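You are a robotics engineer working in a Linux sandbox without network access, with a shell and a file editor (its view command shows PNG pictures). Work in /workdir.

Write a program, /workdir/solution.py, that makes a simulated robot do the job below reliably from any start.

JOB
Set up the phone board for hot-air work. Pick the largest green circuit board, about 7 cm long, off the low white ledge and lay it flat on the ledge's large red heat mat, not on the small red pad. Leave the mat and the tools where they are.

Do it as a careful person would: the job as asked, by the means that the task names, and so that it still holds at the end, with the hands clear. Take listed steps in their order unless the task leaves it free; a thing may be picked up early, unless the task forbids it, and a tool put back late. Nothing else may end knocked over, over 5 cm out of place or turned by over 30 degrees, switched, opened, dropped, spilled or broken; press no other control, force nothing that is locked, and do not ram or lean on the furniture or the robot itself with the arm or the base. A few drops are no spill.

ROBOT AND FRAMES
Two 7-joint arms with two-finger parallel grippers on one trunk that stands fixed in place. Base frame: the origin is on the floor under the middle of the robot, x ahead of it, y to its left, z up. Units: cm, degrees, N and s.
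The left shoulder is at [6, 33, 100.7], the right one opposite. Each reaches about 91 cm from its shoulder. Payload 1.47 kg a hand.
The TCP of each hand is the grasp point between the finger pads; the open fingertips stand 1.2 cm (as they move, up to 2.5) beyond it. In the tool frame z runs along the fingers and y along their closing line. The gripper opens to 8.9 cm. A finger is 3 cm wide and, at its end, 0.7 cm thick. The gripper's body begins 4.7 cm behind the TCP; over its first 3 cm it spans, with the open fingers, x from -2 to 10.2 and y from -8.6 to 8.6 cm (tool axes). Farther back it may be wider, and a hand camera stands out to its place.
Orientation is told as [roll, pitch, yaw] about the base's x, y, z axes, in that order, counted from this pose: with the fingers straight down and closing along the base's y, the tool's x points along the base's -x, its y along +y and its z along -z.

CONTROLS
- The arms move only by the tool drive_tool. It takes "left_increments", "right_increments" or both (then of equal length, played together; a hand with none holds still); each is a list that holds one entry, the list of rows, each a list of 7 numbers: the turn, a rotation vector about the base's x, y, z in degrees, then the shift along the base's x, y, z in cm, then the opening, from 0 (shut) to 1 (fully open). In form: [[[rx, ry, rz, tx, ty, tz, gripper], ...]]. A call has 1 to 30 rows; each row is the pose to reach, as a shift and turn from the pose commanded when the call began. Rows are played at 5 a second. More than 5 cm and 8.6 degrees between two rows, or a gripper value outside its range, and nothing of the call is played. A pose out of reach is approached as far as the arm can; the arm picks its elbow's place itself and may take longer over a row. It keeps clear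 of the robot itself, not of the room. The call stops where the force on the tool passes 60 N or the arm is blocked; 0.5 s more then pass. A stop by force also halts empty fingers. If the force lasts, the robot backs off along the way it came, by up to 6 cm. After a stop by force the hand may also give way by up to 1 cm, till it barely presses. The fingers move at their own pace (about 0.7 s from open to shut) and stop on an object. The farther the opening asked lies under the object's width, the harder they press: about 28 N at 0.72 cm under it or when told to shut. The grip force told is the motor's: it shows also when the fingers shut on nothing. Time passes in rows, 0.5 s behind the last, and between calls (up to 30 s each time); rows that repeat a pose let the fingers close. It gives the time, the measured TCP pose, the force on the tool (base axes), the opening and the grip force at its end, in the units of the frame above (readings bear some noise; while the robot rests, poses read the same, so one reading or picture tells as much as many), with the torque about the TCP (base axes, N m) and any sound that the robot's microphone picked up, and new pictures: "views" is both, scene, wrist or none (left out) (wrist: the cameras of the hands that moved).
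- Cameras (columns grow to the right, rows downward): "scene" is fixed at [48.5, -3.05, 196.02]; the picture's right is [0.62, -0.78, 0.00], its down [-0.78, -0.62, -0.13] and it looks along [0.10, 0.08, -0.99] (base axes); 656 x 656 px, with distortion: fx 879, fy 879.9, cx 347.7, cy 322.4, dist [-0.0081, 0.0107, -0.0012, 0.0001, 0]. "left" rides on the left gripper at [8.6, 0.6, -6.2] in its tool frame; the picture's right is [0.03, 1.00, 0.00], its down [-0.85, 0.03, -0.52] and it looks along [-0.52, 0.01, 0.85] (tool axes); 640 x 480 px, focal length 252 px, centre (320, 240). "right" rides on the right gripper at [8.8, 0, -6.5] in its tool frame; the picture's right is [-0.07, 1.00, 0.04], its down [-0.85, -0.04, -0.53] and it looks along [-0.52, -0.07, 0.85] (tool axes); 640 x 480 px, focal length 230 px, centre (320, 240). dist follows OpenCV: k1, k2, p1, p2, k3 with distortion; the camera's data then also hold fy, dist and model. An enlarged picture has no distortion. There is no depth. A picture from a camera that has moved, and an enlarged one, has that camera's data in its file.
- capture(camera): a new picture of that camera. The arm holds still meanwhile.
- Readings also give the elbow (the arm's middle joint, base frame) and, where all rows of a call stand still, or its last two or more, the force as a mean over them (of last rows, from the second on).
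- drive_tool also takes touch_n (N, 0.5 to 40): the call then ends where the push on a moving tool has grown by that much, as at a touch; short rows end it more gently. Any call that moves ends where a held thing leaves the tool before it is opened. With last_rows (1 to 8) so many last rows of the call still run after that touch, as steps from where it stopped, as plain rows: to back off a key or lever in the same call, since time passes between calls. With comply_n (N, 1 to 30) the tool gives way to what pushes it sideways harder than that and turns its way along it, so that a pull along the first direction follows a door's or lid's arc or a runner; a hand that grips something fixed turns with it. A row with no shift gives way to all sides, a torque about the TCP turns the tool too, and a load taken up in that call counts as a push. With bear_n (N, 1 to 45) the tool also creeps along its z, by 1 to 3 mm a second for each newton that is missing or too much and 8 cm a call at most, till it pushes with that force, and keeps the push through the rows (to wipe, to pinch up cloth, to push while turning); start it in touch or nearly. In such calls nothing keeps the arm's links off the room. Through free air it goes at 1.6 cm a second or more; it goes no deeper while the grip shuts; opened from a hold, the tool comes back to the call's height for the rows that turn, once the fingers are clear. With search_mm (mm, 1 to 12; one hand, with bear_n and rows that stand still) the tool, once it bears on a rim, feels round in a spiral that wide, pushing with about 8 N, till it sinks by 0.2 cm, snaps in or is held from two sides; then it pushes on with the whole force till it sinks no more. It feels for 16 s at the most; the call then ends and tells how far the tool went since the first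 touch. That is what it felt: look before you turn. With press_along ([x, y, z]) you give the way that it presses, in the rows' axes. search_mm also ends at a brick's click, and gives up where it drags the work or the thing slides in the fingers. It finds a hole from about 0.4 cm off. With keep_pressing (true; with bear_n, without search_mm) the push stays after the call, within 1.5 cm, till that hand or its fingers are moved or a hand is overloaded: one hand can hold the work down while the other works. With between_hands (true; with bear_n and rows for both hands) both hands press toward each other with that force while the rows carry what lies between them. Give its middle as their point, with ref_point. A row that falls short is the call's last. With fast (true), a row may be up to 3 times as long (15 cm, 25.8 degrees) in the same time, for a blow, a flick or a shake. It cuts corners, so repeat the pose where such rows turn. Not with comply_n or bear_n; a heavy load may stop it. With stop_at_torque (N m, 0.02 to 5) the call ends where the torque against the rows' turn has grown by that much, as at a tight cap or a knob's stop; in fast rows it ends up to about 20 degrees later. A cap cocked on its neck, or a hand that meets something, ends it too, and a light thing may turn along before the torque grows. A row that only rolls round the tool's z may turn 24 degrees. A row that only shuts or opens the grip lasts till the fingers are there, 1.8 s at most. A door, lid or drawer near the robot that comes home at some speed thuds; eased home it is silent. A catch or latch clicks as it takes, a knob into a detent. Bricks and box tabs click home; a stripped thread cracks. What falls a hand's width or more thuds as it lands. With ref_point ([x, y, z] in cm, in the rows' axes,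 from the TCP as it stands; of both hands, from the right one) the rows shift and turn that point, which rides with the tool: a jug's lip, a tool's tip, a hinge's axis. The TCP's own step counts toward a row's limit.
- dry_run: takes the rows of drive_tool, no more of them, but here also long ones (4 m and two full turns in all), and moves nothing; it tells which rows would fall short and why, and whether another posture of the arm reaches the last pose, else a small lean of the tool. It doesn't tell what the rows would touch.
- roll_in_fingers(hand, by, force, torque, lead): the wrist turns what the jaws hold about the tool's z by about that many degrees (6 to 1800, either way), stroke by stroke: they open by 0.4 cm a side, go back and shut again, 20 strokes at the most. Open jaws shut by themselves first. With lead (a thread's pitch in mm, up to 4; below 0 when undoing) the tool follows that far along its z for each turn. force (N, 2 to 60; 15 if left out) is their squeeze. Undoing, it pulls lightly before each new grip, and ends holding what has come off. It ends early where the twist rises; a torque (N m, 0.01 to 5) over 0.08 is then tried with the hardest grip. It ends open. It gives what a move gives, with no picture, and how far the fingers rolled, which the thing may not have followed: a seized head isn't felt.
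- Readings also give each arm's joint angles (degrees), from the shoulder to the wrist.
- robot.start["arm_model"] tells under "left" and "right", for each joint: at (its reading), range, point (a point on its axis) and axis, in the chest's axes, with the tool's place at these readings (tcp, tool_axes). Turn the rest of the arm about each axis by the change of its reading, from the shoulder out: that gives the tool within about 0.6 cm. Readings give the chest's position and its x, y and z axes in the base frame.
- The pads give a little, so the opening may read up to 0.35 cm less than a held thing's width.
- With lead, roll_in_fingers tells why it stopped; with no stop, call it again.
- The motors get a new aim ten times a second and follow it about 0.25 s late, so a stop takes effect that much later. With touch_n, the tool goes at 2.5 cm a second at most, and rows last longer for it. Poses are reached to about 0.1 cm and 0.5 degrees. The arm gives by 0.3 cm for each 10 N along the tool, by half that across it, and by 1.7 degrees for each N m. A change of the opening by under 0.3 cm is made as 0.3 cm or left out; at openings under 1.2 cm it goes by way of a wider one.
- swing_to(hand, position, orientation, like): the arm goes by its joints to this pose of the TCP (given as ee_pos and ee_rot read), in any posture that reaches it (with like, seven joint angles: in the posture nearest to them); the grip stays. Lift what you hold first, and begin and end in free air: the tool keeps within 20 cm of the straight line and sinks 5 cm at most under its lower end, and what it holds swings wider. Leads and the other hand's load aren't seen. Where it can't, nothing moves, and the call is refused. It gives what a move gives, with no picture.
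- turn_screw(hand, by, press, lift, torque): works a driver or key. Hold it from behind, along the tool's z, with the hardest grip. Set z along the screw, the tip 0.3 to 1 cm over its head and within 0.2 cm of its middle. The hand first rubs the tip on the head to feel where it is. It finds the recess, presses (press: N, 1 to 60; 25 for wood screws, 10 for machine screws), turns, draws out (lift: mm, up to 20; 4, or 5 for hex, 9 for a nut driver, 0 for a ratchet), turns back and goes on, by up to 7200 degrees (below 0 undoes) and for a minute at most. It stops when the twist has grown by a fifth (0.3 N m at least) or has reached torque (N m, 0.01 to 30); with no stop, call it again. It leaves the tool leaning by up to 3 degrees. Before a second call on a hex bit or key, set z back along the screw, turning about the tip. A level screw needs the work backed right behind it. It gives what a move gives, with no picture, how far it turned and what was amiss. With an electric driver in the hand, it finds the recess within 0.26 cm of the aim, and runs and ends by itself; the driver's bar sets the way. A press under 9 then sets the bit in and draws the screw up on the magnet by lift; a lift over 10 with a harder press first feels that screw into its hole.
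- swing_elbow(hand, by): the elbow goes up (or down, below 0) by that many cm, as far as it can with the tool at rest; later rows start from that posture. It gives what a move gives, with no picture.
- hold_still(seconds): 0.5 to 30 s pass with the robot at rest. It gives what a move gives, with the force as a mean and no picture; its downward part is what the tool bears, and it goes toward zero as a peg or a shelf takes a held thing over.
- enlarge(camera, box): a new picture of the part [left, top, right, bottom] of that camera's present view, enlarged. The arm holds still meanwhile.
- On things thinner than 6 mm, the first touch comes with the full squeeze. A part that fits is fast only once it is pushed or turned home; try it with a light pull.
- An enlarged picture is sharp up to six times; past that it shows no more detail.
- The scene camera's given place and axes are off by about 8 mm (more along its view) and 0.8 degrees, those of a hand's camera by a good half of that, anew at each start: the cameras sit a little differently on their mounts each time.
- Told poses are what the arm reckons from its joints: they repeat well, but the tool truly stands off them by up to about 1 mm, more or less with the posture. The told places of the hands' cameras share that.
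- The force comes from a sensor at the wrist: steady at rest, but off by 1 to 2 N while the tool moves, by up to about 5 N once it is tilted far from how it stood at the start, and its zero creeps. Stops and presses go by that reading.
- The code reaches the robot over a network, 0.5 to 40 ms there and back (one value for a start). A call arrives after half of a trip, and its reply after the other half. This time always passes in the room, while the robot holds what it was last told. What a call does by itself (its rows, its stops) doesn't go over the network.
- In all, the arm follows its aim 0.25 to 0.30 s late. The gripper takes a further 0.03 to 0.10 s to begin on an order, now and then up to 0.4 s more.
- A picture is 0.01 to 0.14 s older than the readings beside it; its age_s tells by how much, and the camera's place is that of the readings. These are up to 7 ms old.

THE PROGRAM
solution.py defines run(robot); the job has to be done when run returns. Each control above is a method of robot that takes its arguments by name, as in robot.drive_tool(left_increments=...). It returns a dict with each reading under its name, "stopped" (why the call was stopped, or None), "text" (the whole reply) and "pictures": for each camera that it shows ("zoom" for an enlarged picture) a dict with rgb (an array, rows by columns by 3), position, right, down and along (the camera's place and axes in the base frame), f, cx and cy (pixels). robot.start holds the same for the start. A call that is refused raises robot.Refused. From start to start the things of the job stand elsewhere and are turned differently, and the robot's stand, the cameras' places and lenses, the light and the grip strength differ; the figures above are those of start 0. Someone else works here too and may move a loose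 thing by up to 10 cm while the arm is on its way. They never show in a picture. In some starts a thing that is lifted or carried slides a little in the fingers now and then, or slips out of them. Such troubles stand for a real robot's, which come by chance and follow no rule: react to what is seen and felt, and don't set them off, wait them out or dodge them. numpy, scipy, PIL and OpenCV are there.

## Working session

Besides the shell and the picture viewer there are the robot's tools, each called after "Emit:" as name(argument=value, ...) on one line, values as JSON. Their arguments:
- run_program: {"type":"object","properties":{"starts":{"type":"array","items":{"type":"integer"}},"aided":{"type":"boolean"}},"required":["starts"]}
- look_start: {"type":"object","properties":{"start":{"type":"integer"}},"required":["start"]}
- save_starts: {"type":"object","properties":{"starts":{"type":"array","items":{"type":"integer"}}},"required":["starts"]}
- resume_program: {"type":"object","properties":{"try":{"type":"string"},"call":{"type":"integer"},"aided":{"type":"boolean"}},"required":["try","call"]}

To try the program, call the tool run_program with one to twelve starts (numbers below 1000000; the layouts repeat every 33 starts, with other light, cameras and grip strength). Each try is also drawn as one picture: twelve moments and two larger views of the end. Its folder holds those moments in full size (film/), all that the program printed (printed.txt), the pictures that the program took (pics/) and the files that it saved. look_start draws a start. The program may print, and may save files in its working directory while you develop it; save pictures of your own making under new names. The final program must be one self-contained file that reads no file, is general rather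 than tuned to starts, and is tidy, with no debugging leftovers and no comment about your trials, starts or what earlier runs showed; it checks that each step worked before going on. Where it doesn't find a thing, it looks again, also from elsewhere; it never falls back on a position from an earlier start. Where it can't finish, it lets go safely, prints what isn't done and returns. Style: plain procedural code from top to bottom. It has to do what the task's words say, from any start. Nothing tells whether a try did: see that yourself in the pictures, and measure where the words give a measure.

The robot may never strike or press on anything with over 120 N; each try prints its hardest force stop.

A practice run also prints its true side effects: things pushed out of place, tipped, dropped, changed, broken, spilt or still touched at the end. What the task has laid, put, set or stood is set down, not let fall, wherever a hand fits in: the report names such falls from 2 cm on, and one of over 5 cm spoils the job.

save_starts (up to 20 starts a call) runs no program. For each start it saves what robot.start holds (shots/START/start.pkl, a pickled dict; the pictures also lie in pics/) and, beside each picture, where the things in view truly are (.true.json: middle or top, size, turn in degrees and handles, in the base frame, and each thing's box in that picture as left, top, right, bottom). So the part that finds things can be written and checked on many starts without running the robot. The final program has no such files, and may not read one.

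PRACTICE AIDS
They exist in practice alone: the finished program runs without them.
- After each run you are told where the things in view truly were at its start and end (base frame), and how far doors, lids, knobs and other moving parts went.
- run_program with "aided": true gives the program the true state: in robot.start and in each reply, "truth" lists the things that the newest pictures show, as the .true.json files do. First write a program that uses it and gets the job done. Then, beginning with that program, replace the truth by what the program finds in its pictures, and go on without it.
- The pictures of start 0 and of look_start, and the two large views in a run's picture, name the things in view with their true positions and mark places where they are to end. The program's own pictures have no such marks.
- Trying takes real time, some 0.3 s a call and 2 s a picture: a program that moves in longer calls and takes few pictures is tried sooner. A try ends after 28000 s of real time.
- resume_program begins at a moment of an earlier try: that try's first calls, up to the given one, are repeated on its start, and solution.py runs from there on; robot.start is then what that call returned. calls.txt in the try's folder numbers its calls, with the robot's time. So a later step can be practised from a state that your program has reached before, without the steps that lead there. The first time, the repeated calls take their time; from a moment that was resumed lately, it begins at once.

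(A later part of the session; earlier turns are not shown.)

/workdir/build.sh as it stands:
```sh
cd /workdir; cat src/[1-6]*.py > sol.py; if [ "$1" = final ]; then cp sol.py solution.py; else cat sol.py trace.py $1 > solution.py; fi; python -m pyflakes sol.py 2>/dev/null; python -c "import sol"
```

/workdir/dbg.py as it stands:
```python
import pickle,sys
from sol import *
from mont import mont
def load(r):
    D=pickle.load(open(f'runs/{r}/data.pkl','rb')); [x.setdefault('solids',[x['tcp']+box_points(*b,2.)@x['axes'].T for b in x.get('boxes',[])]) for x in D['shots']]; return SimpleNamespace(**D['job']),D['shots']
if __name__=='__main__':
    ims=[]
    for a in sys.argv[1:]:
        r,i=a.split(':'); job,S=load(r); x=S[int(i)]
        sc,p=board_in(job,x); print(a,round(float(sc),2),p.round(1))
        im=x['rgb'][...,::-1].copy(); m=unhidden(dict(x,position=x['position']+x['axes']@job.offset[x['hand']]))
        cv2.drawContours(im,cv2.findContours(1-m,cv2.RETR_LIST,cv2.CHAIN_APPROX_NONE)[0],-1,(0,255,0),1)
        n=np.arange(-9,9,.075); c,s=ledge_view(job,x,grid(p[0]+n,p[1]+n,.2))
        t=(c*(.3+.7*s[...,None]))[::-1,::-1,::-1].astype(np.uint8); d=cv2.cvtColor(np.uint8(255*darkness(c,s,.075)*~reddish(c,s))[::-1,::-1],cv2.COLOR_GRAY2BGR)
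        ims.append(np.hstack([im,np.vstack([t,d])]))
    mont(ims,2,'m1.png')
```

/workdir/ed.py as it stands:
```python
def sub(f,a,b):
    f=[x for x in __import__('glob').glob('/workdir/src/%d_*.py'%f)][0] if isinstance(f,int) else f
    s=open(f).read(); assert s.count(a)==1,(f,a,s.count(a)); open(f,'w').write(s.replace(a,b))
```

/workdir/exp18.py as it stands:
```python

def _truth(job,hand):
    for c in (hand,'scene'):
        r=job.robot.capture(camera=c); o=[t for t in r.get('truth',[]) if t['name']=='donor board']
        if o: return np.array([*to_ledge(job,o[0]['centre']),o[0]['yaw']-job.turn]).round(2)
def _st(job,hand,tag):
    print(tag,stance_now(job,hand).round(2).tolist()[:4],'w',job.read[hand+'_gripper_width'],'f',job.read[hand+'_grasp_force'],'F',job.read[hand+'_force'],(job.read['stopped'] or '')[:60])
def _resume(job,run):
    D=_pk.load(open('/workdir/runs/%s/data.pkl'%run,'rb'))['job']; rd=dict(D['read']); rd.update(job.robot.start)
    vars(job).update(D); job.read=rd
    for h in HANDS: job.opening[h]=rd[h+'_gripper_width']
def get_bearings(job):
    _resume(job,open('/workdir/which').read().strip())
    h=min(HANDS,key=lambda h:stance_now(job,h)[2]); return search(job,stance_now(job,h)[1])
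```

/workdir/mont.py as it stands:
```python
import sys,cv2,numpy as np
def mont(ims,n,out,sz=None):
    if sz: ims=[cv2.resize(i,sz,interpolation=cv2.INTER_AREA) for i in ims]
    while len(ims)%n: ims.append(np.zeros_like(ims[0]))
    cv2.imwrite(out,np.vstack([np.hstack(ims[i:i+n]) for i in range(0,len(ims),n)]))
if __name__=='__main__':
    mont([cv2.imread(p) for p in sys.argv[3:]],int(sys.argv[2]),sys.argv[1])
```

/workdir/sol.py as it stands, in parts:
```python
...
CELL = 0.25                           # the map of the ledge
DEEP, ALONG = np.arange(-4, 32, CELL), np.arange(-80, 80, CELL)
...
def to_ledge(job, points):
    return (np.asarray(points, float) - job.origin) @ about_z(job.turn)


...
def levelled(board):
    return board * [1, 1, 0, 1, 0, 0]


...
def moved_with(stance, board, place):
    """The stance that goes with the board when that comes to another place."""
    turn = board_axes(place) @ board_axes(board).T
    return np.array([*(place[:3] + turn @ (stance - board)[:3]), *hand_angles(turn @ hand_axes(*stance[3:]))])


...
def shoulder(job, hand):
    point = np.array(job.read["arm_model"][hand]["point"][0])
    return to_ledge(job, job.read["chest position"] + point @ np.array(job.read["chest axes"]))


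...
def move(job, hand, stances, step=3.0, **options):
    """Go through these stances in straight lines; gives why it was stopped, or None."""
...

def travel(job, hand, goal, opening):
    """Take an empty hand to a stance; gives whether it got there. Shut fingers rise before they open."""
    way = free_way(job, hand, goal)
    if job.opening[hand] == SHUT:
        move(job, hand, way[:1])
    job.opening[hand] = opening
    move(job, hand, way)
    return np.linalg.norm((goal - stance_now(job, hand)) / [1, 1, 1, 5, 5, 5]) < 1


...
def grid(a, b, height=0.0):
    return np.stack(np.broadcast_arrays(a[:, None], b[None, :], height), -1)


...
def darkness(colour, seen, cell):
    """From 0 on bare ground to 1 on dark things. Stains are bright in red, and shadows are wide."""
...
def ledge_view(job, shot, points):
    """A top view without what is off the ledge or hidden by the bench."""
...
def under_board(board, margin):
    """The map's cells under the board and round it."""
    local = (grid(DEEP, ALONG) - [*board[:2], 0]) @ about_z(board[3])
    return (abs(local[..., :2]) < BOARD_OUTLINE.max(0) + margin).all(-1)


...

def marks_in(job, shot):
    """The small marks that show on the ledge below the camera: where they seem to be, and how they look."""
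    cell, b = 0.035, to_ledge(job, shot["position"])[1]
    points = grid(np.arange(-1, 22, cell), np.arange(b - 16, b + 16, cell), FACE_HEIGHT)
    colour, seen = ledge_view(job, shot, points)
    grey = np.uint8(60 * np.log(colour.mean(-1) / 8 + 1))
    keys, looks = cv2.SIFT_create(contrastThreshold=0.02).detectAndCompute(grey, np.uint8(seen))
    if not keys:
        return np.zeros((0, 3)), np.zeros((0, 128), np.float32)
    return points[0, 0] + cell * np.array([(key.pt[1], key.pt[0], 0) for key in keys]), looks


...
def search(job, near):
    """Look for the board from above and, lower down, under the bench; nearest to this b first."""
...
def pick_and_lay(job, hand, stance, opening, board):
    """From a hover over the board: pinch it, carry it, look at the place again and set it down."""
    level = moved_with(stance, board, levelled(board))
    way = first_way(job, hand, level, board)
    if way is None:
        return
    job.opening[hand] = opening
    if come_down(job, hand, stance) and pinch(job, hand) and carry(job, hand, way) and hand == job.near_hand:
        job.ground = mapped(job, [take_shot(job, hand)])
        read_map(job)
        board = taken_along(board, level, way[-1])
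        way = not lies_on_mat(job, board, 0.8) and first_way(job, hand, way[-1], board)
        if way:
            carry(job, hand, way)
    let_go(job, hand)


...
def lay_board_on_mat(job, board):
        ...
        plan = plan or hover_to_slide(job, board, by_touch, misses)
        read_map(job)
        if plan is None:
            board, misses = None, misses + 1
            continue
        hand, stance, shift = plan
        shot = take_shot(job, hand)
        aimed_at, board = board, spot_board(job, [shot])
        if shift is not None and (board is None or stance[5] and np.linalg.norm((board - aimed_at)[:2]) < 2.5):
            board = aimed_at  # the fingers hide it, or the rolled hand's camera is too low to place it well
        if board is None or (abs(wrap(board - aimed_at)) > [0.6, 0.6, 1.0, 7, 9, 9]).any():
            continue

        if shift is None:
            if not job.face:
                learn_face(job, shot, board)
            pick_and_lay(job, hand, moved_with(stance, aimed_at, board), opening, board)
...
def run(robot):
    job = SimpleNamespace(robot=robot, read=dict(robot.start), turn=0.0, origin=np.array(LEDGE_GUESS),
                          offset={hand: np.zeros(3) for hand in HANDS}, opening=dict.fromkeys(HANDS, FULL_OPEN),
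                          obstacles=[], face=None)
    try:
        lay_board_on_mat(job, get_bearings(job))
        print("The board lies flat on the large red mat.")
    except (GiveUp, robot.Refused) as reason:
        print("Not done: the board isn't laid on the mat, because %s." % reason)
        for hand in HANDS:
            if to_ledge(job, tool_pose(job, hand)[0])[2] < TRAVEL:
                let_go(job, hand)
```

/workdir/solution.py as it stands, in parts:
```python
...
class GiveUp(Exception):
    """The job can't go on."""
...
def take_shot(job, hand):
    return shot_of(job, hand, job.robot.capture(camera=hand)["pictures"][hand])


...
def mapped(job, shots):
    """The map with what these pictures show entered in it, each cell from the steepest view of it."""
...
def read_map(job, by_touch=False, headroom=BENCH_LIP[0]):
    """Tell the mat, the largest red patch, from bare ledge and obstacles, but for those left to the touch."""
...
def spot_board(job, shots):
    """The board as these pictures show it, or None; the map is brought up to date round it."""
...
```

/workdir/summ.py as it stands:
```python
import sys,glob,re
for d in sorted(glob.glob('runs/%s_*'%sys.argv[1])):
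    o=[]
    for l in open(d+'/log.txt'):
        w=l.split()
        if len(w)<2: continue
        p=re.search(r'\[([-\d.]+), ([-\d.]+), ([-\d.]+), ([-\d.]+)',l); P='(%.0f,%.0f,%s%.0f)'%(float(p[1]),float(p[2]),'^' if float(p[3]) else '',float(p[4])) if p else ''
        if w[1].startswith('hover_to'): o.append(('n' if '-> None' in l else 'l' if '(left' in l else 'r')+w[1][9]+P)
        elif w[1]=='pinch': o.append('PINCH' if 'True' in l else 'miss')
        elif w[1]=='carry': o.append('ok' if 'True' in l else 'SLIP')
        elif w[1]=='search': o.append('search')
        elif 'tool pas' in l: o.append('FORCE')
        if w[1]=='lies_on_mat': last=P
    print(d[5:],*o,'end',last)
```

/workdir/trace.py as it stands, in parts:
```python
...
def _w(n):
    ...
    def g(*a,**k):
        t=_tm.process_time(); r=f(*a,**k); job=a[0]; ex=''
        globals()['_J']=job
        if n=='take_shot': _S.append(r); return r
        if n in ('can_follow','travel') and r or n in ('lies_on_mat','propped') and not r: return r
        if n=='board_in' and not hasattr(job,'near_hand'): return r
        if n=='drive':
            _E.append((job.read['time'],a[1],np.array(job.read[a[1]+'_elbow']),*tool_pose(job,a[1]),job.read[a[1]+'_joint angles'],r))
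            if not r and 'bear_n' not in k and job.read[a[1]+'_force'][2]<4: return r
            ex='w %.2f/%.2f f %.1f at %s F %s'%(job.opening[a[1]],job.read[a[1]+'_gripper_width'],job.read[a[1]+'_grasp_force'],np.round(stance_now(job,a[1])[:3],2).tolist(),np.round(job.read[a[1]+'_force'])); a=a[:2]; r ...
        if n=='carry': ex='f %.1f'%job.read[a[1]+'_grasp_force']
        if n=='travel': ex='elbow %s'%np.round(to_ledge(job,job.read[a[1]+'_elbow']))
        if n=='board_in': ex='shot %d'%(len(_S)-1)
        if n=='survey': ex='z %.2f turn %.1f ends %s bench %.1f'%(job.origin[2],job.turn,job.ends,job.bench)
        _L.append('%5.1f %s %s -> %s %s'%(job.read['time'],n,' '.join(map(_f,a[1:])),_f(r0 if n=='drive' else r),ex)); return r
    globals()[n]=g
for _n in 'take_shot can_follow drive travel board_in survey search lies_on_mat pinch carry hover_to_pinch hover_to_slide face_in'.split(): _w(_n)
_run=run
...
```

Emit:
run_program(starts=[177,201,180,165])

```text
start 177: the program ran to its end; ended at 61 s after 34 calls; force stops 0; side effects: none; picture: runs/048_start177/film.png
truly, at the start (base frame, cm): donor board middle [52.4, -29.4, 72.2], turned -10.0 degrees; worn heat mat top [60.5, 7.5, 72.2], turned -94.0 degrees; precision screwdriver middle [55.9, -16.8, 72.9], turned -155.0 degrees; old toothbrush middle [62.4, 0.0, 72.9], turned -132.0 degrees; warmer dial middle [70.8, -27.8, 82.6], turned to 0.0 degrees (shut 0.0, open 270.0); opened phone middle [66.8, -21.8, 77.9], turned -90.0 degrees; warmer power switch middle [71.7, -23.3, 82.7], turned to -0.0 degrees (shut 0.0, open 24.0); blue port board middle [71.8, 3.5, 77.8], turned -38.0 degrees; clear wrapper film middle [62.7, -21.9, 72.3], its own corners [[59.2,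 -18.9, 72.7], [60.0, -25.7, 72.0], [66.2, -24.9, 72.0], [65.3, -18.1, 72.8]], 100% lying open; SIM reader flex cable middle [72.1, 0.5, 78.5], turned 36.0 degrees; red laminating pad middle [64.0, -13.4, 72.3], turned -73.0 degrees; display label card middle [78.6, -2.5, 77.8], turned -26.0 degrees; camera bracket middle [79.8, 13.2, 78.0], turned -78.0 degrees; UV start key middle [70.9, -54.8, 86.5], slid to -0.0 (shut 0.0, open 0.2); buzzer module middle [77.9, 23.9, 78.1], turned -79.0 degrees; black SIM tray middle [81.7, 0.6, 77.9], turned -7.0 degrees
truly, at the end (base frame, cm): donor board middle [61.1, 11.3, 72.4], turned -4.0 degrees; worn heat mat top [60.5, 7.5, 72.2], turned -94.0 degrees; old toothbrush middle [62.4, 0.0, 72.9], turned -132.0 degrees; blue port board middle [71.8, 3.5, 77.8], turned -38.0 degrees; SIM reader flex cable middle [72.1, 0.5, 78.5], turned 36.0 degrees; camera bracket middle [79.8, 13.2, 78.0], turned -78.0 degrees; buzzer module middle [77.9, 23.9, 78.1], turned -79.0 degrees; display label card middle [78.6, -2.5, 77.8], turned -26.0 degrees; headphone jack board middle [78.7, 27.1, 77.8], turned -43.0 degrees; scratched circuit board middle [67.2, -63.2, 77.6], turned -86.0 degrees; red laminating pad middle [64.0, -13.4, 72.3], turned -73.0 degrees; precision screwdriver middle [55.9, -16.8, 72.9], turned -155.0 degrees; cracked screen glass middle [83.7, 24.5, 78.4], turned 6.0 degrees; silicone repair mat middle [86.0, 10.2, 77.7], turned -94.0 degrees; screen protector pack middle [87.7, 6.8, 78.3], turned -39.0 degrees; opened phone middle [66.8, -21.8, 77.9], turned -90.0 degrees
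truly, parts that move: warmer dial turns from 0 (shut) to 270 (open) degrees: 0 at the start, 0 to 0 on the way, 0 at the end; warmer power switch turns from 0 (shut) to 24 (open) degrees: -0 at the start, -0 to -0 on the way, -0 at the end; UV start key slides from 0 (shut) to 2 (open) mm: -0 at the start, -0 to -0 on the way, -0 at the end; tweezer leg turns from 0 (shut) to 6 (open) degrees: -0 at the start, -0 to -0 on the way, -0 at the end
The board lies flat on the large red mat.

start 201: the program ran to its end; ended at 132 s after 93 calls; force stops 0; side effects: none; picture: runs/048_start201/film.png
truly, at the start (base frame, cm): donor board middle [48.9, -36.3, 73.3], turned -129.0 degrees; worn heat mat top [50.4, 10.3, 73.3], turned -110.0 degrees; warmer dial middle [57.9, -27.2, 83.7], turned to 0.0 degrees (shut 0.0, open 270.0); warmer power switch middle [58.8, -22.8, 83.8], turned to -0.0 degrees (shut 0.0, open 24.0); UV curing lamp middle [58.6, -50.5, 83.0], turned -95.0 degrees; UV start key middle [57.8, -54.2, 87.6], slid to -0.0 (shut 0.0, open 0.2); charger power switch middle [68.1, -37.1, 80.5], turned to -0.0 degrees (shut 0.0, open 24.0); opened phone middle [54.8, -18.8, 79.0], turned -95.0 degrees; screen warmer middle [70.1, -23.0, 83.9], turned -95.0 degrees; cell charger middle [73.6, -39.2, 80.6], turned -95.0 degrees; blue port board middle [59.0, 4.0, 78.9], turned -39.0 degrees; SIM reader flex cable middle [59.4, 0.9, 79.0], turned 34.0 degrees; clear wrapper film middle [49.7, -21.3, 73.3], its own corners [[46.2, -18.3, 73.8], [47.1, -25.1, 73.1], [53.2, -24.4, 73.1], [52.4, -17.5, 73.8]], 100% lying open; old toothbrush middle [50.2, 2.6, 74.0], turned -148.0 degrees; UV lamp cord middle [77.1, -47.6, 79.8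]; display label card middle [65.7, -2.0, 78.9], turned -27.0 degrees
truly, at the end (base frame, cm): worn heat mat top [50.4, 10.3, 73.3], turned -110.0 degrees; warmer power switch middle [58.8, -22.8, 83.8], turned to -0.0 degrees (shut 0.0, open 24.0); warmer dial middle [57.9, -27.2, 83.7], turned to 0.0 degrees (shut 0.0, open 270.0); old toothbrush middle [50.2, 2.6, 74.0], turned -148.0 degrees; opened phone middle [54.8, -18.8, 79.0], turned -95.0 degrees; clear wrapper film middle [49.7, -21.3, 73.3], its own corners [[46.2, -18.3, 73.8], [47.1, -25.1, 73.1], [53.2, -24.4, 73.1], [52.4, -17.5, 73.8]], 100% lying open; precision screwdriver middle [43.0, -16.2, 74.0], turned -156.0 degrees; screen warmer middle [70.1, -23.0, 83.9], turned -95.0 degrees; blue port board middle [59.0, 4.0, 78.9], turned -39.0 degrees; red laminating pad middle [51.1, -12.8, 73.4], turned -74.0 degrees; SIM reader flex cable middle [59.4, 0.9, 79.0], turned 34.0 degrees; charger power switch middle [68.1, -37.1, 80.5], turned to -0.0 degrees (shut 0.0, open 24.0); display label card middle [65.7, -2.0, 78.9], turned -27.0 degrees; UV curing lamp middle [58.6, -50.5, 83.0], turned -95.0 degrees; camera bracket middle [67.0, 13.7, 79.1], turned -79.0 degrees; cell charger middle [73.6, -39.2, 80.6], turned -95.0 degrees
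truly, parts that move: warmer dial turns from 0 (shut) to 270 (open) degrees: 0 at the start, 0 to 0 on the way, 0 at the end; warmer power switch turns from 0 (shut) to 24 (open) degrees: -0 at the start, -0 to -0 on the way, -0 at the end; UV start key slides from 0 (shut) to 2 (open) mm: -0 at the start, -0 to -0 on the way, -0 at the end; charger power switch turns from 0 (shut) to 24 (open) degrees: -0 at the start, -0 to -0 on the way, -0 at the end; hot-air power switch turns from 0 (shut) to 24 (open) degrees: -0 at the start, -0 to -0 on the way, -0 at the end; heat dial turns from 0 (shut) to 270 (open) degrees: 0 at the start, 0 to 0 on the way, 0 at the end; air flow dial turns from 0 (shut) to 270 (open) degrees: 135 at the start, 135 to 135 on the way, 135 at the end
Not done: the board isn't laid on the mat, because the board isn't to be seen on the ledge.

start 180: the program ran to its end; ended at 60 s after 35 calls; force stops 0; side effects: none; picture: runs/048_start180/film.png
truly, at the start (base frame, cm): donor board middle [52.6, -21.0, 73.7], turned 17.0 degrees; worn heat mat top [57.1, 17.1, 73.7], turned -83.0 degrees; warmer dial middle [69.6, -17.7, 84.1], turned to 0.0 degrees (shut 0.0, open 270.0); precision screwdriver middle [53.9, -7.9, 74.4], turned -151.0 degrees; opened phone middle [64.8, -11.5, 79.4], turned -84.0 degrees; warmer power switch middle [70.2, -13.2, 84.2], turned to -0.0 degrees (shut 0.0, open 24.0); clear wrapper film middle [61.0, -12.5, 73.7], its own corners [[57.3, -9.7, 74.2], [58.7, -16.5, 73.5], [64.8, -15.2, 73.5], [63.3, -8.4, 74.2]], 100% lying open; old toothbrush middle [60.5, 10.1, 74.4], turned -120.0 degrees; blue port board middle [68.1, 13.6, 79.3], turned -34.0 degrees; SIM reader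 flex cable middle [68.6, 10.7, 80.0], turned 41.0 degrees; UV curing lamp middle [72.4, -40.8, 83.4], turned -90.0 degrees; red laminating pad middle [61.7, -3.8, 73.8], turned -69.0 degrees; charger power switch middle [80.6, -26.6, 80.9], turned to -0.0 degrees (shut 0.0, open 24.0); display label card middle [75.3, 8.1, 79.3], turned -22.0 degrees; scratched circuit board middle [68.9, -53.3, 79.1], turned -82.0 degrees; screen warmer middle [81.5, -12.4, 84.3], turned -90.0 degrees
truly, at the end (base frame, cm): donor board middle [56.8, 20.3, 73.9], turned 1.0 degrees; worn heat mat top [57.1, 17.1, 73.7], turned -83.0 degrees; old toothbrush middle [60.5, 10.1, 74.4], turned -120.0 degrees; blue port board middle [68.1, 13.6, 79.3], turned -34.0 degrees; SIM reader flex cable middle [68.6, 10.7, 80.0], turned 41.0 degrees; scratched circuit board middle [68.9, -53.3, 79.1], turned -82.0 degrees; phone back cover middle [76.9, -59.4, 80.4], turned -98.0 degrees; cracked screen middle [75.4, -68.2, 79.7], turned -90.0 degrees; keypad phone middle [76.9, -59.4, 79.6], turned -98.0 degrees; cracked smartphone middle [75.4, -68.2, 79.3], turned -90.0 degrees; display label card middle [75.3, 8.1, 79.3], turned -22.0 degrees; red laminating pad middle [61.7, -3.8, 73.8], turned -69.0 degrees; UV curing lamp middle [72.4, -40.8, 83.4], turned -90.0 degrees; precision screwdriver middle [53.9, -7.9, 74.4], turned -151.0 degrees; new phone cell middle [80.4, -53.2, 79.3], turned -8.0 degrees; silicone repair mat middle [81.7, 21.4, 79.2], turned -90.0 degrees
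truly, parts that move: warmer dial turns from 0 (shut) to 270 (open) degrees: 0 at the start, 0 to 0 on the way, 0 at the end; warmer power switch turns from 0 (shut) to 24 (open) degrees: -0 at the start, -0 to -0 on the way, -0 at the end; charger power switch turns from 0 (shut) to 24 (open) degrees: -0 at the start, -0 to -0 on the way, -0 at the end
The board lies flat on the large red mat.

start 165: the program ran to its end; ended at 85 s after 49 calls; force stops 0; side effects: none; picture: runs/048_start165/film.png
truly, at the start (base frame, cm): donor board middle [70.2, -11.5, 72.3], turned 21.0 degrees; worn heat mat top [70.2, 24.8, 72.3], turned -84.0 degrees; old toothbrush middle [73.5, 17.8, 73.0], turned -121.0 degrees; blue port board middle [82.1, 22.9, 77.9], turned -28.0 degrees; SIM reader flex cable middle [83.1, 20.0, 78.0], turned 49.0 degrees; camera bracket middle [88.2, 33.9, 78.1], turned -68.0 degrees; red laminating pad middle [77.5, 4.9, 72.4], turned -63.0 degrees; display label card middle [89.8, 18.2, 77.9], turned -16.0 degrees; buzzer module middle [84.5, 44.1, 78.2], turned -69.0 degrees; precision screwdriver middle [70.1, 0.1, 73.0], turned -145.0 degrees; light sensor board middle [90.7, 31.8, 77.9], turned -54.0 degrees; black SIM tray middle [92.4, 21.8, 78.0], turned 3.0 degrees; used paper wipe middle [90.7, 37.6, 78.0], its own corners [[87.9, 40.1, 77.9], [90.7, 33.9, 77.9], [93.5, 35.1, 77.9], [90.7, 41.4, 77.9]], 100% lying open; blue SIM tray middle [94.1, 24.9, 78.0], turned -7.0 degrees; opened phone middle [82.2, -0.3, 78.0], turned -84.0 degrees; steel connector bracket middle [91.4, 41.9, 78.0], turned 12.0 degrees
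truly, at the end (base frame, cm): donor board middle [69.4, 28.2, 72.5], turned 5.0 degrees; worn heat mat top [70.3, 24.8, 72.3], turned -84.0 degrees; old toothbrush middle [73.6, 17.8, 73.0], turned -122.0 degrees; blue port board middle [82.1, 22.9, 77.9], turned -28.0 degrees; SIM reader flex cable middle [83.1, 20.0, 78.0], turned 49.0 degrees; camera bracket middle [88.2, 33.9, 78.1], turned -68.0 degrees; buzzer module middle [84.5, 44.1, 78.2], turned -69.0 degrees; light sensor board middle [90.7, 31.8, 77.9], turned -54.0 degrees; display label card middle [89.8, 18.2, 77.9], turned -16.0 degrees; headphone jack board middle [84.7, 47.4, 77.9], turned -33.0 degrees; used paper wipe middle [90.7, 37.6, 78.0], its own corners [[87.9, 40.1, 77.9], [90.7, 33.9, 77.9], [93.5, 35.1, 77.9], [90.7, 41.4, 77.9]], 100% lying open; red laminating pad middle [77.5, 4.9, 72.4], turned -63.0 degrees; black SIM tray middle [92.4, 21.8, 78.0], turned 3.0 degrees; precision screwdriver middle [70.1, 0.1, 73.0], turned -145.0 degrees; cracked screen glass middle [90.0, 45.7, 78.5], turned 16.0 degrees; silicone repair mat middle [94.8, 32.0, 77.8], turned -84.0 degrees
truly, parts that move: warmer power switch turns from 0 (shut) to 24 (open) degrees: -0 at the start, -0 to -0 on the way, -0 at the end; warmer dial turns from 0 (shut) to 270 (open) degrees: 0 at the start, 0 to 0 on the way, 0 at the end
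The board lies flat on the large red mat.
```

```bash
cd /workdir && cat > elb.py <<'E'
import sys,glob,pickle
from sol import *
for d in sorted(glob.glob('runs/%s_*'%sys.argv[1])):
    D=pickle.load(open(d+'/data.pkl','rb')); job=SimpleNamespace(**D['job']); s=shoulder(job,'left')
    o=[]
    for t,h,e,p,ax,q,r in D['elbows']:
        if h=='left':
            e=to_ledge(job,e); v='%.0f/%.0f'%(e[1]-job.ends[1],e[2]-s[2])
            if not o or o[-1]!=v: o.append(v)
    print(d[5:],'sh %.0f:'%(s[1]-job.ends[1]),*o)
E
python elb.py 048; python summ.py 048
```

```text
048_start165 sh -6: -8/26 -5/27 -20/12 -20/10 -20/9 -21/9 -10/20 -10/22 -7/28
048_start177 sh 0: -4/28 -0/29 -23/11 -23/9 -24/8 -23/8 -16/20 -17/18 -15/21 -2/29
048_start180 sh -4: -6/29 -3/30 -27/13 -26/12 -27/11 -10/25 -10/24 -9/26 -4/30
048_start201 sh 1: -2/30 -1/30 -15/16 -5/29 -13/20 -1/29 -10/28 -2/30 5/24 -21/15 -18/18
048_start165 rp(5,-18,16) PINCH ok lp(7,-15,-29) PINCH ok end (8,22,-2)
048_start177 lp(4,-25,-6) PINCH ok end (9,17,2)
048_start180 lp(5,-21,18) PINCH ok end (9,20,-2)
048_start201 np(14,-31,-124) rs(14,-31,-124) end (9,20,-2)
```

```bash
cd /workdir && cut -c1-170 runs/048_start201/log.txt | tail -n +1; python - <<'E'
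import dbg, numpy as np, cv2
from sol import *
from mont import mont
job,S=dbg.load('048_start201')
print(len(S))
mont([S[i]['rgb'][...,::-1] for i in (3,4,5,6,8,10)],3,'m1.png')
E
```

```text
 20.7 board_in  -> (0.24 [9.2, 3.6, 0.0, 34.5, 0.0, 0.0]) shot 3
 20.7 board_in  -> (0.22 [18.6, 10.6, 0.0, 45.0, 0.0, 0.0]) shot 3
 20.7 board_in  -> (0.88 [13.9, -31.3, 0.0, -124.5, 0.0, 0.0]) shot 3
 20.7 board_in  -> (0.85 [13.9, -31.5, 0.0, -124.5, 0.0, 0.0]) shot 3
 20.7 survey 26 -> [13.9, -31.3, 0.0, -124.5, 0.0, 0.0] z 73.20 turn -5.2 ends [-48.75  32.75] bench 16.2
 20.7 hover_to_pinch [13.9, -31.3, 0.0, -124.5, 0.0, 0.0] 4.00 left -> None 
 33.2 hover_to_slide [13.9, -31.3, 0.0, -124.5, 0.0, 0.0] arr 0 -> (right [13.9, -31.3, -0.3, 0.0, 45.0, 0.0] [-3.8, -0.8, 0.0]) 
 33.2 board_in  -> (0.38 [3.8, -13.8, 0.0, 27.0, 0.0, 0.0]) shot 4
 38.4 drive right -> ): the force on the tool cha w 0.00/0.00 f 22.6 at [13.81, -31.21, 0.0] F [0. 0. 0.]
 41.0 drive right -> None w 0.00/0.00 f 22.9 at [12.12, -31.62, -0.03] F [2. 0. 3.]
 43.5 drive right -> None w 0.00/0.00 f 22.9 at [10.22, -31.94, -0.01] F [2. 1. 4.]
 45.7 board_in  -> (0.38 [2.9, -13.4, 0.0, -150.0, 0.0, 0.0]) shot 5
 57.6 board_in  -> (0.29 [3.5, -14.0, 0.0, -178.5, 0.0, 0.0]) shot 6
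 67.9 board_in  -> (0.34 [6.8, 2.8, 0.0, -139.5, 0.0, 0.0]) shot 7
 71.2 board_in  -> (0.33 [1.0, -16.0, 0.0, -138.0, 0.0, 0.0]) shot 8
 75.0 board_in  -> (0.31 [6.5, 2.4, 0.0, -138.0, 0.0, 0.0]) shot 9
 83.9 board_in  -> (0.26 [7.4, 3.1, 0.0, 34.5, 0.0, 0.0]) shot 10
 88.9 can_follow right [3][3.1, -5.6, 3.7, -45.0, 55.0, 0.0] -> False 
 88.9 can_follow right [3][1.4, -4.0, 3.6, -45.0, 45.0, 0.0] -> False 
 88.9 can_follow right [3][-0.1, -9.7, 3.7, -30.0, 55.0, 0.0] -> False 
 88.9 can_follow right [3][-0.2, -2.4, 4.0, -45.0, 35.0, 0.0] -> False 
 88.9 can_follow right [3][7.1, -2.5, 3.7, -60.0, 55.0, 0.0] -> False 
 88.9 can_follow right [3][-2.1, -8.6, 3.6, -30.0, 45.0, 0.0] -> False 
 94.5 board_in  -> (0.38 [6.9, 3.3, 0.0, -150.0, 0.0, 0.0]) shot 11
104.3 board_in  -> (0.25 [9.2, 3.8, 0.0, 36.0, 0.0, 0.0]) shot 12
108.7 can_follow right [3][-2.1, 4.7, 3.7, -15.0, 55.0, 0.0] -> False 
108.7 can_follow right [3][-0.1, 9.4, 3.7, -30.0, 55.0, 0.0] -> False 
108.7 can_follow right [3][-4.3, 5.3, 3.6, -15.0, 45.0, 0.0] -> False 
108.7 can_follow right [3][-6.5, 5.9, 4.0, -15.0, 35.0, 0.0] -> False 
108.7 can_follow right [3][-2.1, 10.6, 3.6, -30.0, 45.0, 0.0] -> False 
108.7 can_follow right [3][-4.1, 11.8, 4.0, -30.0, 35.0, 0.0] -> False 
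108.7 can_follow right [3][-2.7, -0.4, 3.7, 0.0, 55.0, 0.0] -> False 
108.7 can_follow right [3][3.1, 13.5, 3.7, -45.0, 55.0, 0.0] -> False 
108.7 can_follow right [3][-5.1, -0.4, 3.6, 0.0, 45.0, 0.0] -> False 
108.7 can_follow right [3][1.4, 15.2, 3.6, -45.0, 45.0, 0.0] -> False 
108.7 can_follow right [3][-7.4, -0.4, 4.0, 0.0, 35.0, 0.0] -> False 
108.7 can_follow right [3][-0.2, 16.8, 4.0, -45.0, 35.0, 0.0] -> False 
108.7 board_in  -> (0.37 [6.8, 3.4, 0.0, 36.0, 0.0, 0.0]) shot 13
112.3 can_follow right [3][0.4, 18.8, 12.3, 0.0, 20.0, 0.0] -> False 
112.3 can_follow right [3][0.6, 20.5, 12.3, -15.0, 20.0, 0.0] -> False 
112.3 can_follow right [3][0.6, 17.0, 12.3, 15.0, 20.0, 0.0] -> False 
112.3 can_follow right [3][-1.5, 18.8, 13.7, 0.0, 10.0, 0.0] -> False 
112.3 can_follow right [3][2.5, 18.8, 11.4, 0.0, 30.0, 0.0] -> False 
117.9 board_in  -> (0.32 [2.6, -14.1, 0.0, -145.5, 0.0, 0.0]) shot 14
127.9 board_in  -> (0.28 [9.8, 3.8, 0.0, 36.0, 0.0, 0.0]) shot 15
16
```

View /workdir/m1.png

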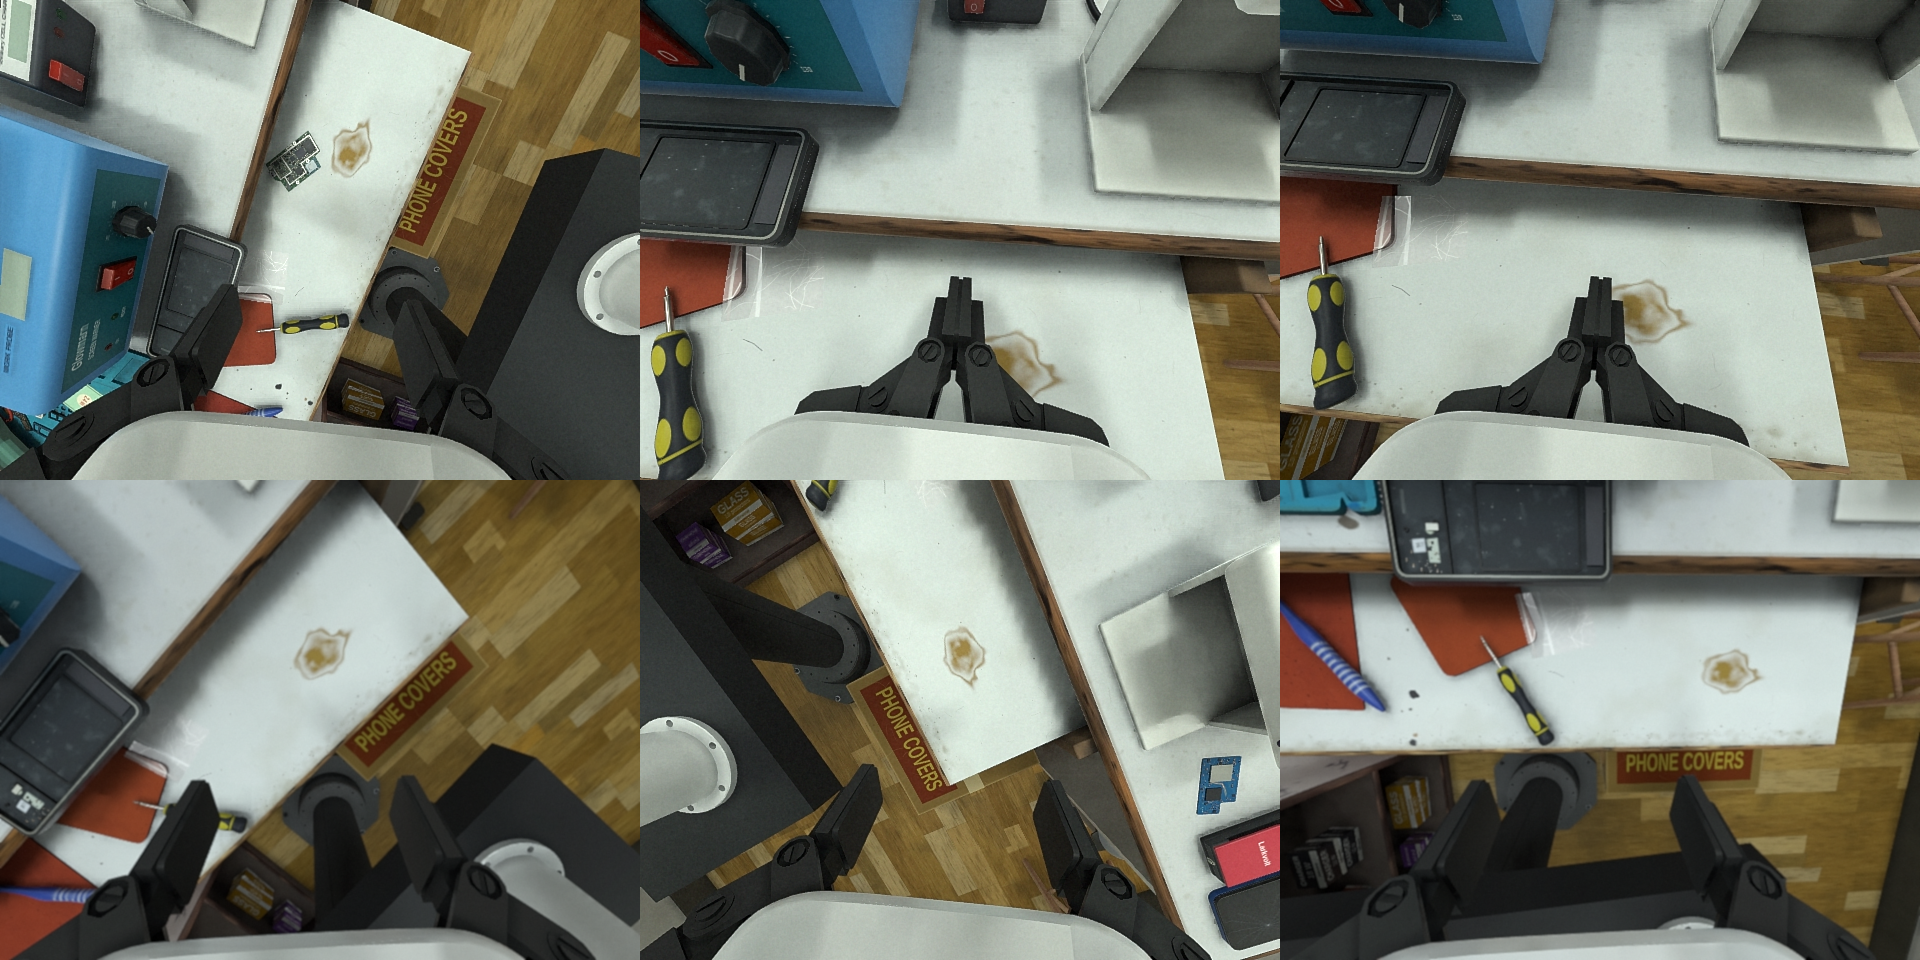

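```bash
cd /workdir && python - <<'E'
import dbg, numpy as np, cv2
from sol import *
from mont import mont
job,S=dbg.load('048_start201')
for i in (7,9,11): print(to_ledge(job,S[i]['position']).round(1))
mont([S[i]['rgb'][...,::-1] for i in (7,9,11)],3,'m1.png')
E
```

```text
[  6.6 -50.1  17.3]
[  2.3 -53.5  17.3]
[  6.6 -37.8  17.3]
```

View /workdir/m1.png

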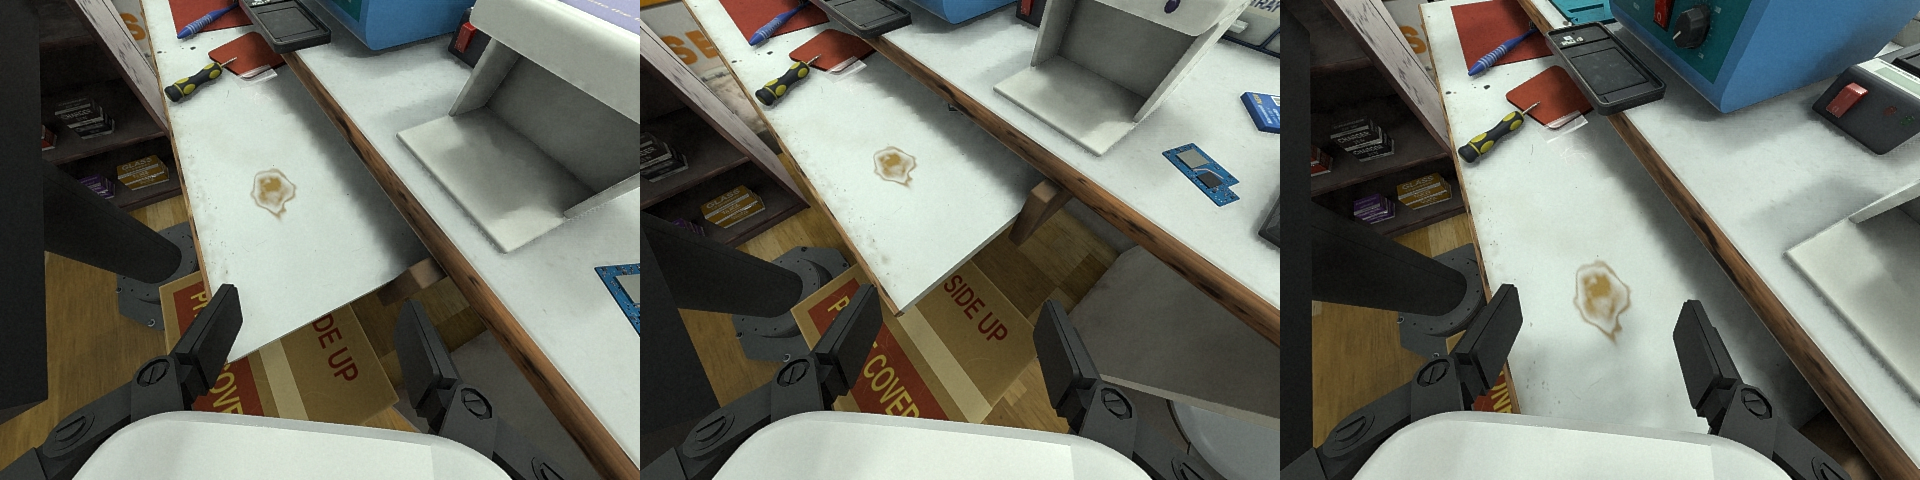

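```bash
cd /workdir && python - <<'E'
from ed import sub
sub(2,'''def travel(job, hand, goal, opening):''','''def mind_elbow(job, hand):
    """Raise an elbow that has sunk out toward the shelves beyond the ledge's left end."""
    elbow = to_ledge(job, job.read[hand + "_elbow"])
    if elbow[1] > job.ends[1] - 8 and elbow[2] < shoulder(job, hand)[2] + 18:
        job.read.update(job.robot.swing_elbow(hand=hand, by=15))


def travel(job, hand, goal, opening):''')
sub(2,'''    job.opening[hand] = opening
    move(job, hand, way)
''','''    job.opening[hand] = opening
    mind_elbow(job, hand)
    move(job, hand, way)
''')
sub(6,'''    level = moved_with(stance, board, levelled(board))
''','''    mind_elbow(job, hand)
    level = moved_with(stance, board, levelled(board))
''')
sub(6,"obstacles=[], face=None)","ends=ALONG[[0, -1]], obstacles=[], face=None)")
sub(4,'''def marks_in(job, shot):''','''def still_shows(job, shot, board):
    """Whether as much of the board's place as is in sight is still dark."""
    colour, seen = ledge_view(job, shot, grid(DEEP, ALONG, 0.2))
    under = under_board(board, -0.4)
    return darkness(colour, seen, CELL)[under].sum() >= 0.4 * seen[under].sum()


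def marks_in(job, shot):''')
sub(6,'''(board is None or stance[5] and np.linalg.norm((board - aimed_at)[:2]) < 2.5):''','''(board is None or stance[5]) and still_shows(job, shot, aimed_at):''')
sub('trace.py',"hover_to_slide face_in'","hover_to_slide face_in still_shows mind_elbow'")
sub('trace.py',"        if n=='travel': ex=","        if n=='mind_elbow' and job.read['time']==t: return r\n        if n in ('travel','mind_elbow'): ex=")
sub('trace.py',"t=_tm.process_time();","t=a[0].read['time'];")
E
echo 047_start176 > which; sh build.sh exp18.py; grep -n " 135.5 " runs/047_start176/calls.txt
python - <<'E'
import dbg,re,glob
from sol import *
for r in ('048_start201','046_start140','046_start135','046_start139','046_start150','045_start118','044_start106','043_start106','047_start166'):
    job,S=dbg.load(r); L=open('runs/%s/log.txt'%r).read().split('\n'); o=[]
    for i,l in enumerate(L):
        if ' hover_to_slide ' in l and '-> None' not in l:
            b=np.array(eval(re.search(r'\[.*?\]',l)[0])); m=re.search(r'shot (\d+)',L[i+1]+L[i+2])
            if m and len(o)<6:
                c,s=ledge_view(job,S[int(m[1])],grid(DEEP,ALONG,.2)); u=under_board(b,-.4); o.append('%.2f(%d)'%(darkness(c,s,CELL)[u].sum()/max(s[u].sum(),1),s[u].sum()))
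    print(r,*o)
E
```

```text
86:86 135.5 s drive_tool
87:87 135.5 s capture
88:88 135.5 s capture
048_start201 0.00(161)
046_start140 0.47(36)
046_start135 0.67(53)
046_start139
046_start150 0.60(14)
045_start118 0.50(252) 0.54(288) 0.88(270) 0.54(278) 0.46(265) 0.55(286)Traceback (most recent call last):
  File "<stdin>", line 9, in <module>
IndexError: list index out of range
```

```bash
cd /workdir && python - <<'E'
from ed import sub
sub(4,">= 0.4 * seen",">= 0.25 * seen")
E
sh build.sh exp18.py; cat >> solution.py <<'E'
def get_bearings(job):
    _resume(job,'047_start176'); job.ground=mapped(job,_pk.load(open('/workdir/runs/047_start176/data.pkl','rb'))['shots'][:4]); read_map(job); return spot_board(job,[take_shot(job,'left')])
E
```

```text
(no output)
```

Emit:
resume_program(try="047_start176", call=86)

```text
start 176: the program ran to its end; ended at 201 s after 46 calls; force stops 0; side effects: none; picture: runs/049_start176/film.png
truly, at the start (base frame, cm): donor board middle [69.2, -7.3, 72.3], turned -4.0 degrees; worn heat mat top [69.3, 29.3, 72.4], turned -89.0 degrees; old toothbrush middle [72.0, 22.0, 73.1], turned -127.0 degrees; blue port board middle [82.3, 26.7, 78.0], turned -29.0 degrees; precision screwdriver middle [70.0, 4.1, 73.1], turned -146.0 degrees; cracked screen middle [96.6, -54.2, 78.4], turned -85.0 degrees; cracked smartphone middle [96.6, -54.2, 77.9], turned -85.0 degrees; SIM reader flex cable middle [83.3, 23.7, 78.0], turned 44.0 degrees; scratched circuit board middle [88.8, -39.8, 77.8], turned -77.0 degrees
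truly, at the end (base frame, cm): donor board middle [67.2, 33.2, 72.6], turned 6.0 degrees; worn heat mat top [69.5, 29.3, 72.4], turned -89.0 degrees; old toothbrush middle [72.1, 22.1, 73.1], turned -127.0 degrees; blue port board middle [82.3, 26.7, 78.0], turned -29.0 degrees; SIM reader flex cable middle [83.3, 23.7, 78.0], turned 44.0 degrees; camera bracket middle [88.5, 37.6, 78.2], turned -69.0 degrees; buzzer module middle [85.0, 47.9, 78.2], turned -70.0 degrees; precision screwdriver middle [70.0, 4.1, 73.1], turned -146.0 degrees; warmer dial middle [86.5, -4.2, 82.8], turned to 0.0 degrees (shut 0.0, open 270.0); headphone jack board middle [85.2, 51.2, 78.0], turned -34.0 degrees; display label card middle [90.0, 21.9, 78.0], turned -17.0 degrees; used paper wipe middle [91.1, 41.3, 78.1], its own corners [[88.4, 43.9, 78.0], [91.1, 37.6, 78.0], [93.9, 38.8, 78.0], [91.2, 45.1, 78.0]], 100% lying open; clear wrapper film middle [77.5, 0.2, 72.4], its own corners [[73.5, 2.6, 72.9], [75.5, -4.0, 72.2], [81.5, -2.2, 72.2], [79.4, 4.4, 72.9]], 100% lying open; warmer power switch middle [86.7, 0.3, 82.9], turned to -0.0 degrees (shut 0.0, open 24.0); red laminating pad middle [77.4, 8.8, 72.4], turned -64.0 degrees; black SIM tray middle [92.5, 25.5, 78.0], turned 2.0 degrees
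truly, parts that move: warmer power switch turns from 0 (shut) to 24 (open) degrees: -0 at the start, -0 to -0 on the way, -0 at the end; warmer dial turns from 0 (shut) to 270 (open) degrees: 0 at the start, 0 to 0 on the way, 0 at the end; charger power switch turns from 0 (shut) to 24 (open) degrees: -0 at the start, -0 to -0 on the way, -0 at the end
The board lies flat on the large red mat.
```

```bash
cd /workdir && cut -c1-170 runs/049*/log.txt; python elb.py 049
```

```text
135.5 face_in  -> [8.0, 11.2, 0.0, 35.9, 0.0, 0.0] 
135.5 hover_to_pinch [8.0, 11.2, 0.0, 35.9, 0.0, 0.0] 4.00 left -> None 
135.5 hover_to_slide [8.0, 11.2, 0.0, 35.9, 0.0, 0.0] arr 0 -> None 
138.4 face_in  -> [8.1, 11.3, 0.0, 35.6, 0.0, 0.0] 
138.4 search 11.15 -> [8.1, 11.3, 0.0, 35.6, 0.0, 0.0] 
138.4 hover_to_pinch [8.1, 11.3, 0.0, 35.6, 0.0, 0.0] 4.00 left -> None 
138.4 hover_to_slide [8.1, 11.3, 0.0, 35.6, 0.0, 0.0] arr 1 -> None 
139.9 face_in  -> [8.1, 11.4, 0.0, 32.1, 0.0, 0.0] 
139.9 search 11.26 -> [8.1, 11.4, 0.0, 32.1, 0.0, 0.0] 
143.8 hover_to_pinch [8.1, 11.4, 0.0, 32.1, 0.0, 0.0] 4.00 left -> (left [7.0, 10.9, 0.0, 32.1, 35.0, 0.0] None) 
143.8 face_in  -> [8.1, 11.3, 0.9, 34.4, 1.1, 20.3] 
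148.2 hover_to_pinch [8.1, 11.3, 0.9, 34.4, 1.1, 20.3] 4.00 left -> (left [7.7, 11.2, 0.9, 66.3, 34.7, -37.6] None) 
148.2 face_in  -> [8.2, 11.3, 0.9, 34.6, 0.7, 21.3] 
152.6 drive left -> : the force on the tool chan w 4.00/3.91 f 0.1 at [7.79, 11.1, 1.0] F [-1.  1. -0.]
156.6 drive left -> None w 2.70/3.24 f 17.8 at [7.91, 10.92, 0.91] F [-2.  1. 15.]
156.6 pinch left -> True 
162.6 drive left -> : the arm was blocked; the c w 2.70/3.24 f 17.3 at [6.53, 20.56, 3.04] F [-0. -1. -2.]
162.6 carry left [4][7.6, 28.2, 1.5, 0.0, 30.0, 0.0] -> False f 17.3
165.7 drive left -> : the arm was blocked (forea w 2.70/3.24 f 16.9 at [7.15, 20.63, 2.29] F [-1. -1. -2.]
170.0 drive left -> : the arm was blocked (forea w 5.60/5.59 f 0.1 at [7.67, 20.79, 2.02] F [-1. -0. -2.]
171.9 face_in  -> [7.4, 20.6, 0.0, 15.1, 0.0, 0.0] 
174.4 mind_elbow left -> None elbow [-35.  33.  50.]
175.9 hover_to_pinch [7.4, 20.6, 0.0, 15.1, 0.0, 0.0] 4.00 left -> (left [5.8, 20.3, 0.0, 15.1, 35.0, 0.0] None) 
175.9 face_in  -> [7.3, 20.5, 0.0, 14.9, -0.0, -0.0] 
180.0 drive left -> : the force on the tool chan w 4.00/4.00 f 0.1 at [5.81, 20.31, 0.29] F [-1. -0. -0.]
184.4 drive left -> None w 2.70/3.29 f 16.5 at [5.97, 20.14, 0.36] F [-6.  1. 16.]
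184.4 pinch left -> True 
188.0 carry left [2][6.4, 28.2, 2.8, 0.0, 35.0, 0.0] -> True f 16.5
190.3 carry left [2][4.4, 28.2, 2.8, 0.0, 35.0, 0.0] -> True f 16.6
193.8 drive left -> : the force on the tool chan w 2.70/3.29 f 16.5 at [4.42, 28.19, 0.34] F [-1. -1. -1.]
196.6 drive left -> : the force on the tool chan w 5.60/5.57 f 0.0 at [4.42, 28.16, 0.06] F [-1. -1. -1.]
198.5 face_in  -> [5.9, 28.1, 0.0, -0.2, 0.0, -0.0] 
198.5 lies_on_mat [5.9, 28.1, 0.0, -0.2, 0.0, -0.0] -> True 
201.1 face_in  -> None 
201.1 board_in  -> (0.81 [5.8, 28.2, 0.0, 1.5, 0.0, 0.0]) shot 9
201.1 lies_on_mat [5.8, 28.2, 0.0, 1.5, 0.0, 0.0] -> True 
049_start176 sh -11: -4/21 -11/15 -16/4 -16/3 -16/2 6/5 5/6 5/8 -8/21 -6/18 -4/17 -4/18 0/18 1/19 1/18 1/20 -1/26
```

```bash
cd /workdir; sh build.sh exp18.py; cat >> solution.py <<'E'
def get_bearings(job):
    _resume(job,'047_start176'); h='left'
    def P(tag): print(tag,(to_ledge(job,job.read['left_elbow'])-[0,job.ends[1],shoulder(job,h)[2]]).round(0),np.round(job.read['left_joint angles']),job.read['time'],(job.read['stopped'] or '')[:80])
    for st in ([7,11,9,66,35,-38],[7,11,9,76,30,0],[7,-10,9,60,30,0],[7,28,9,80,30,0],[7,28,9,-50,30,0]):
        move(job,h,[np.array([7,11,9,0,30,0.])]); P('home')
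        move(job,h,[np.array(st,float)]); P(st)
        job.read.update(job.robot.swing_elbow(hand=h,by=25)); P('raised')
    move(job,h,[np.array([7,11,9,0,30,0.])]); P('home')
    raise GiveUp('test')
E
```

```text
(no output)
```

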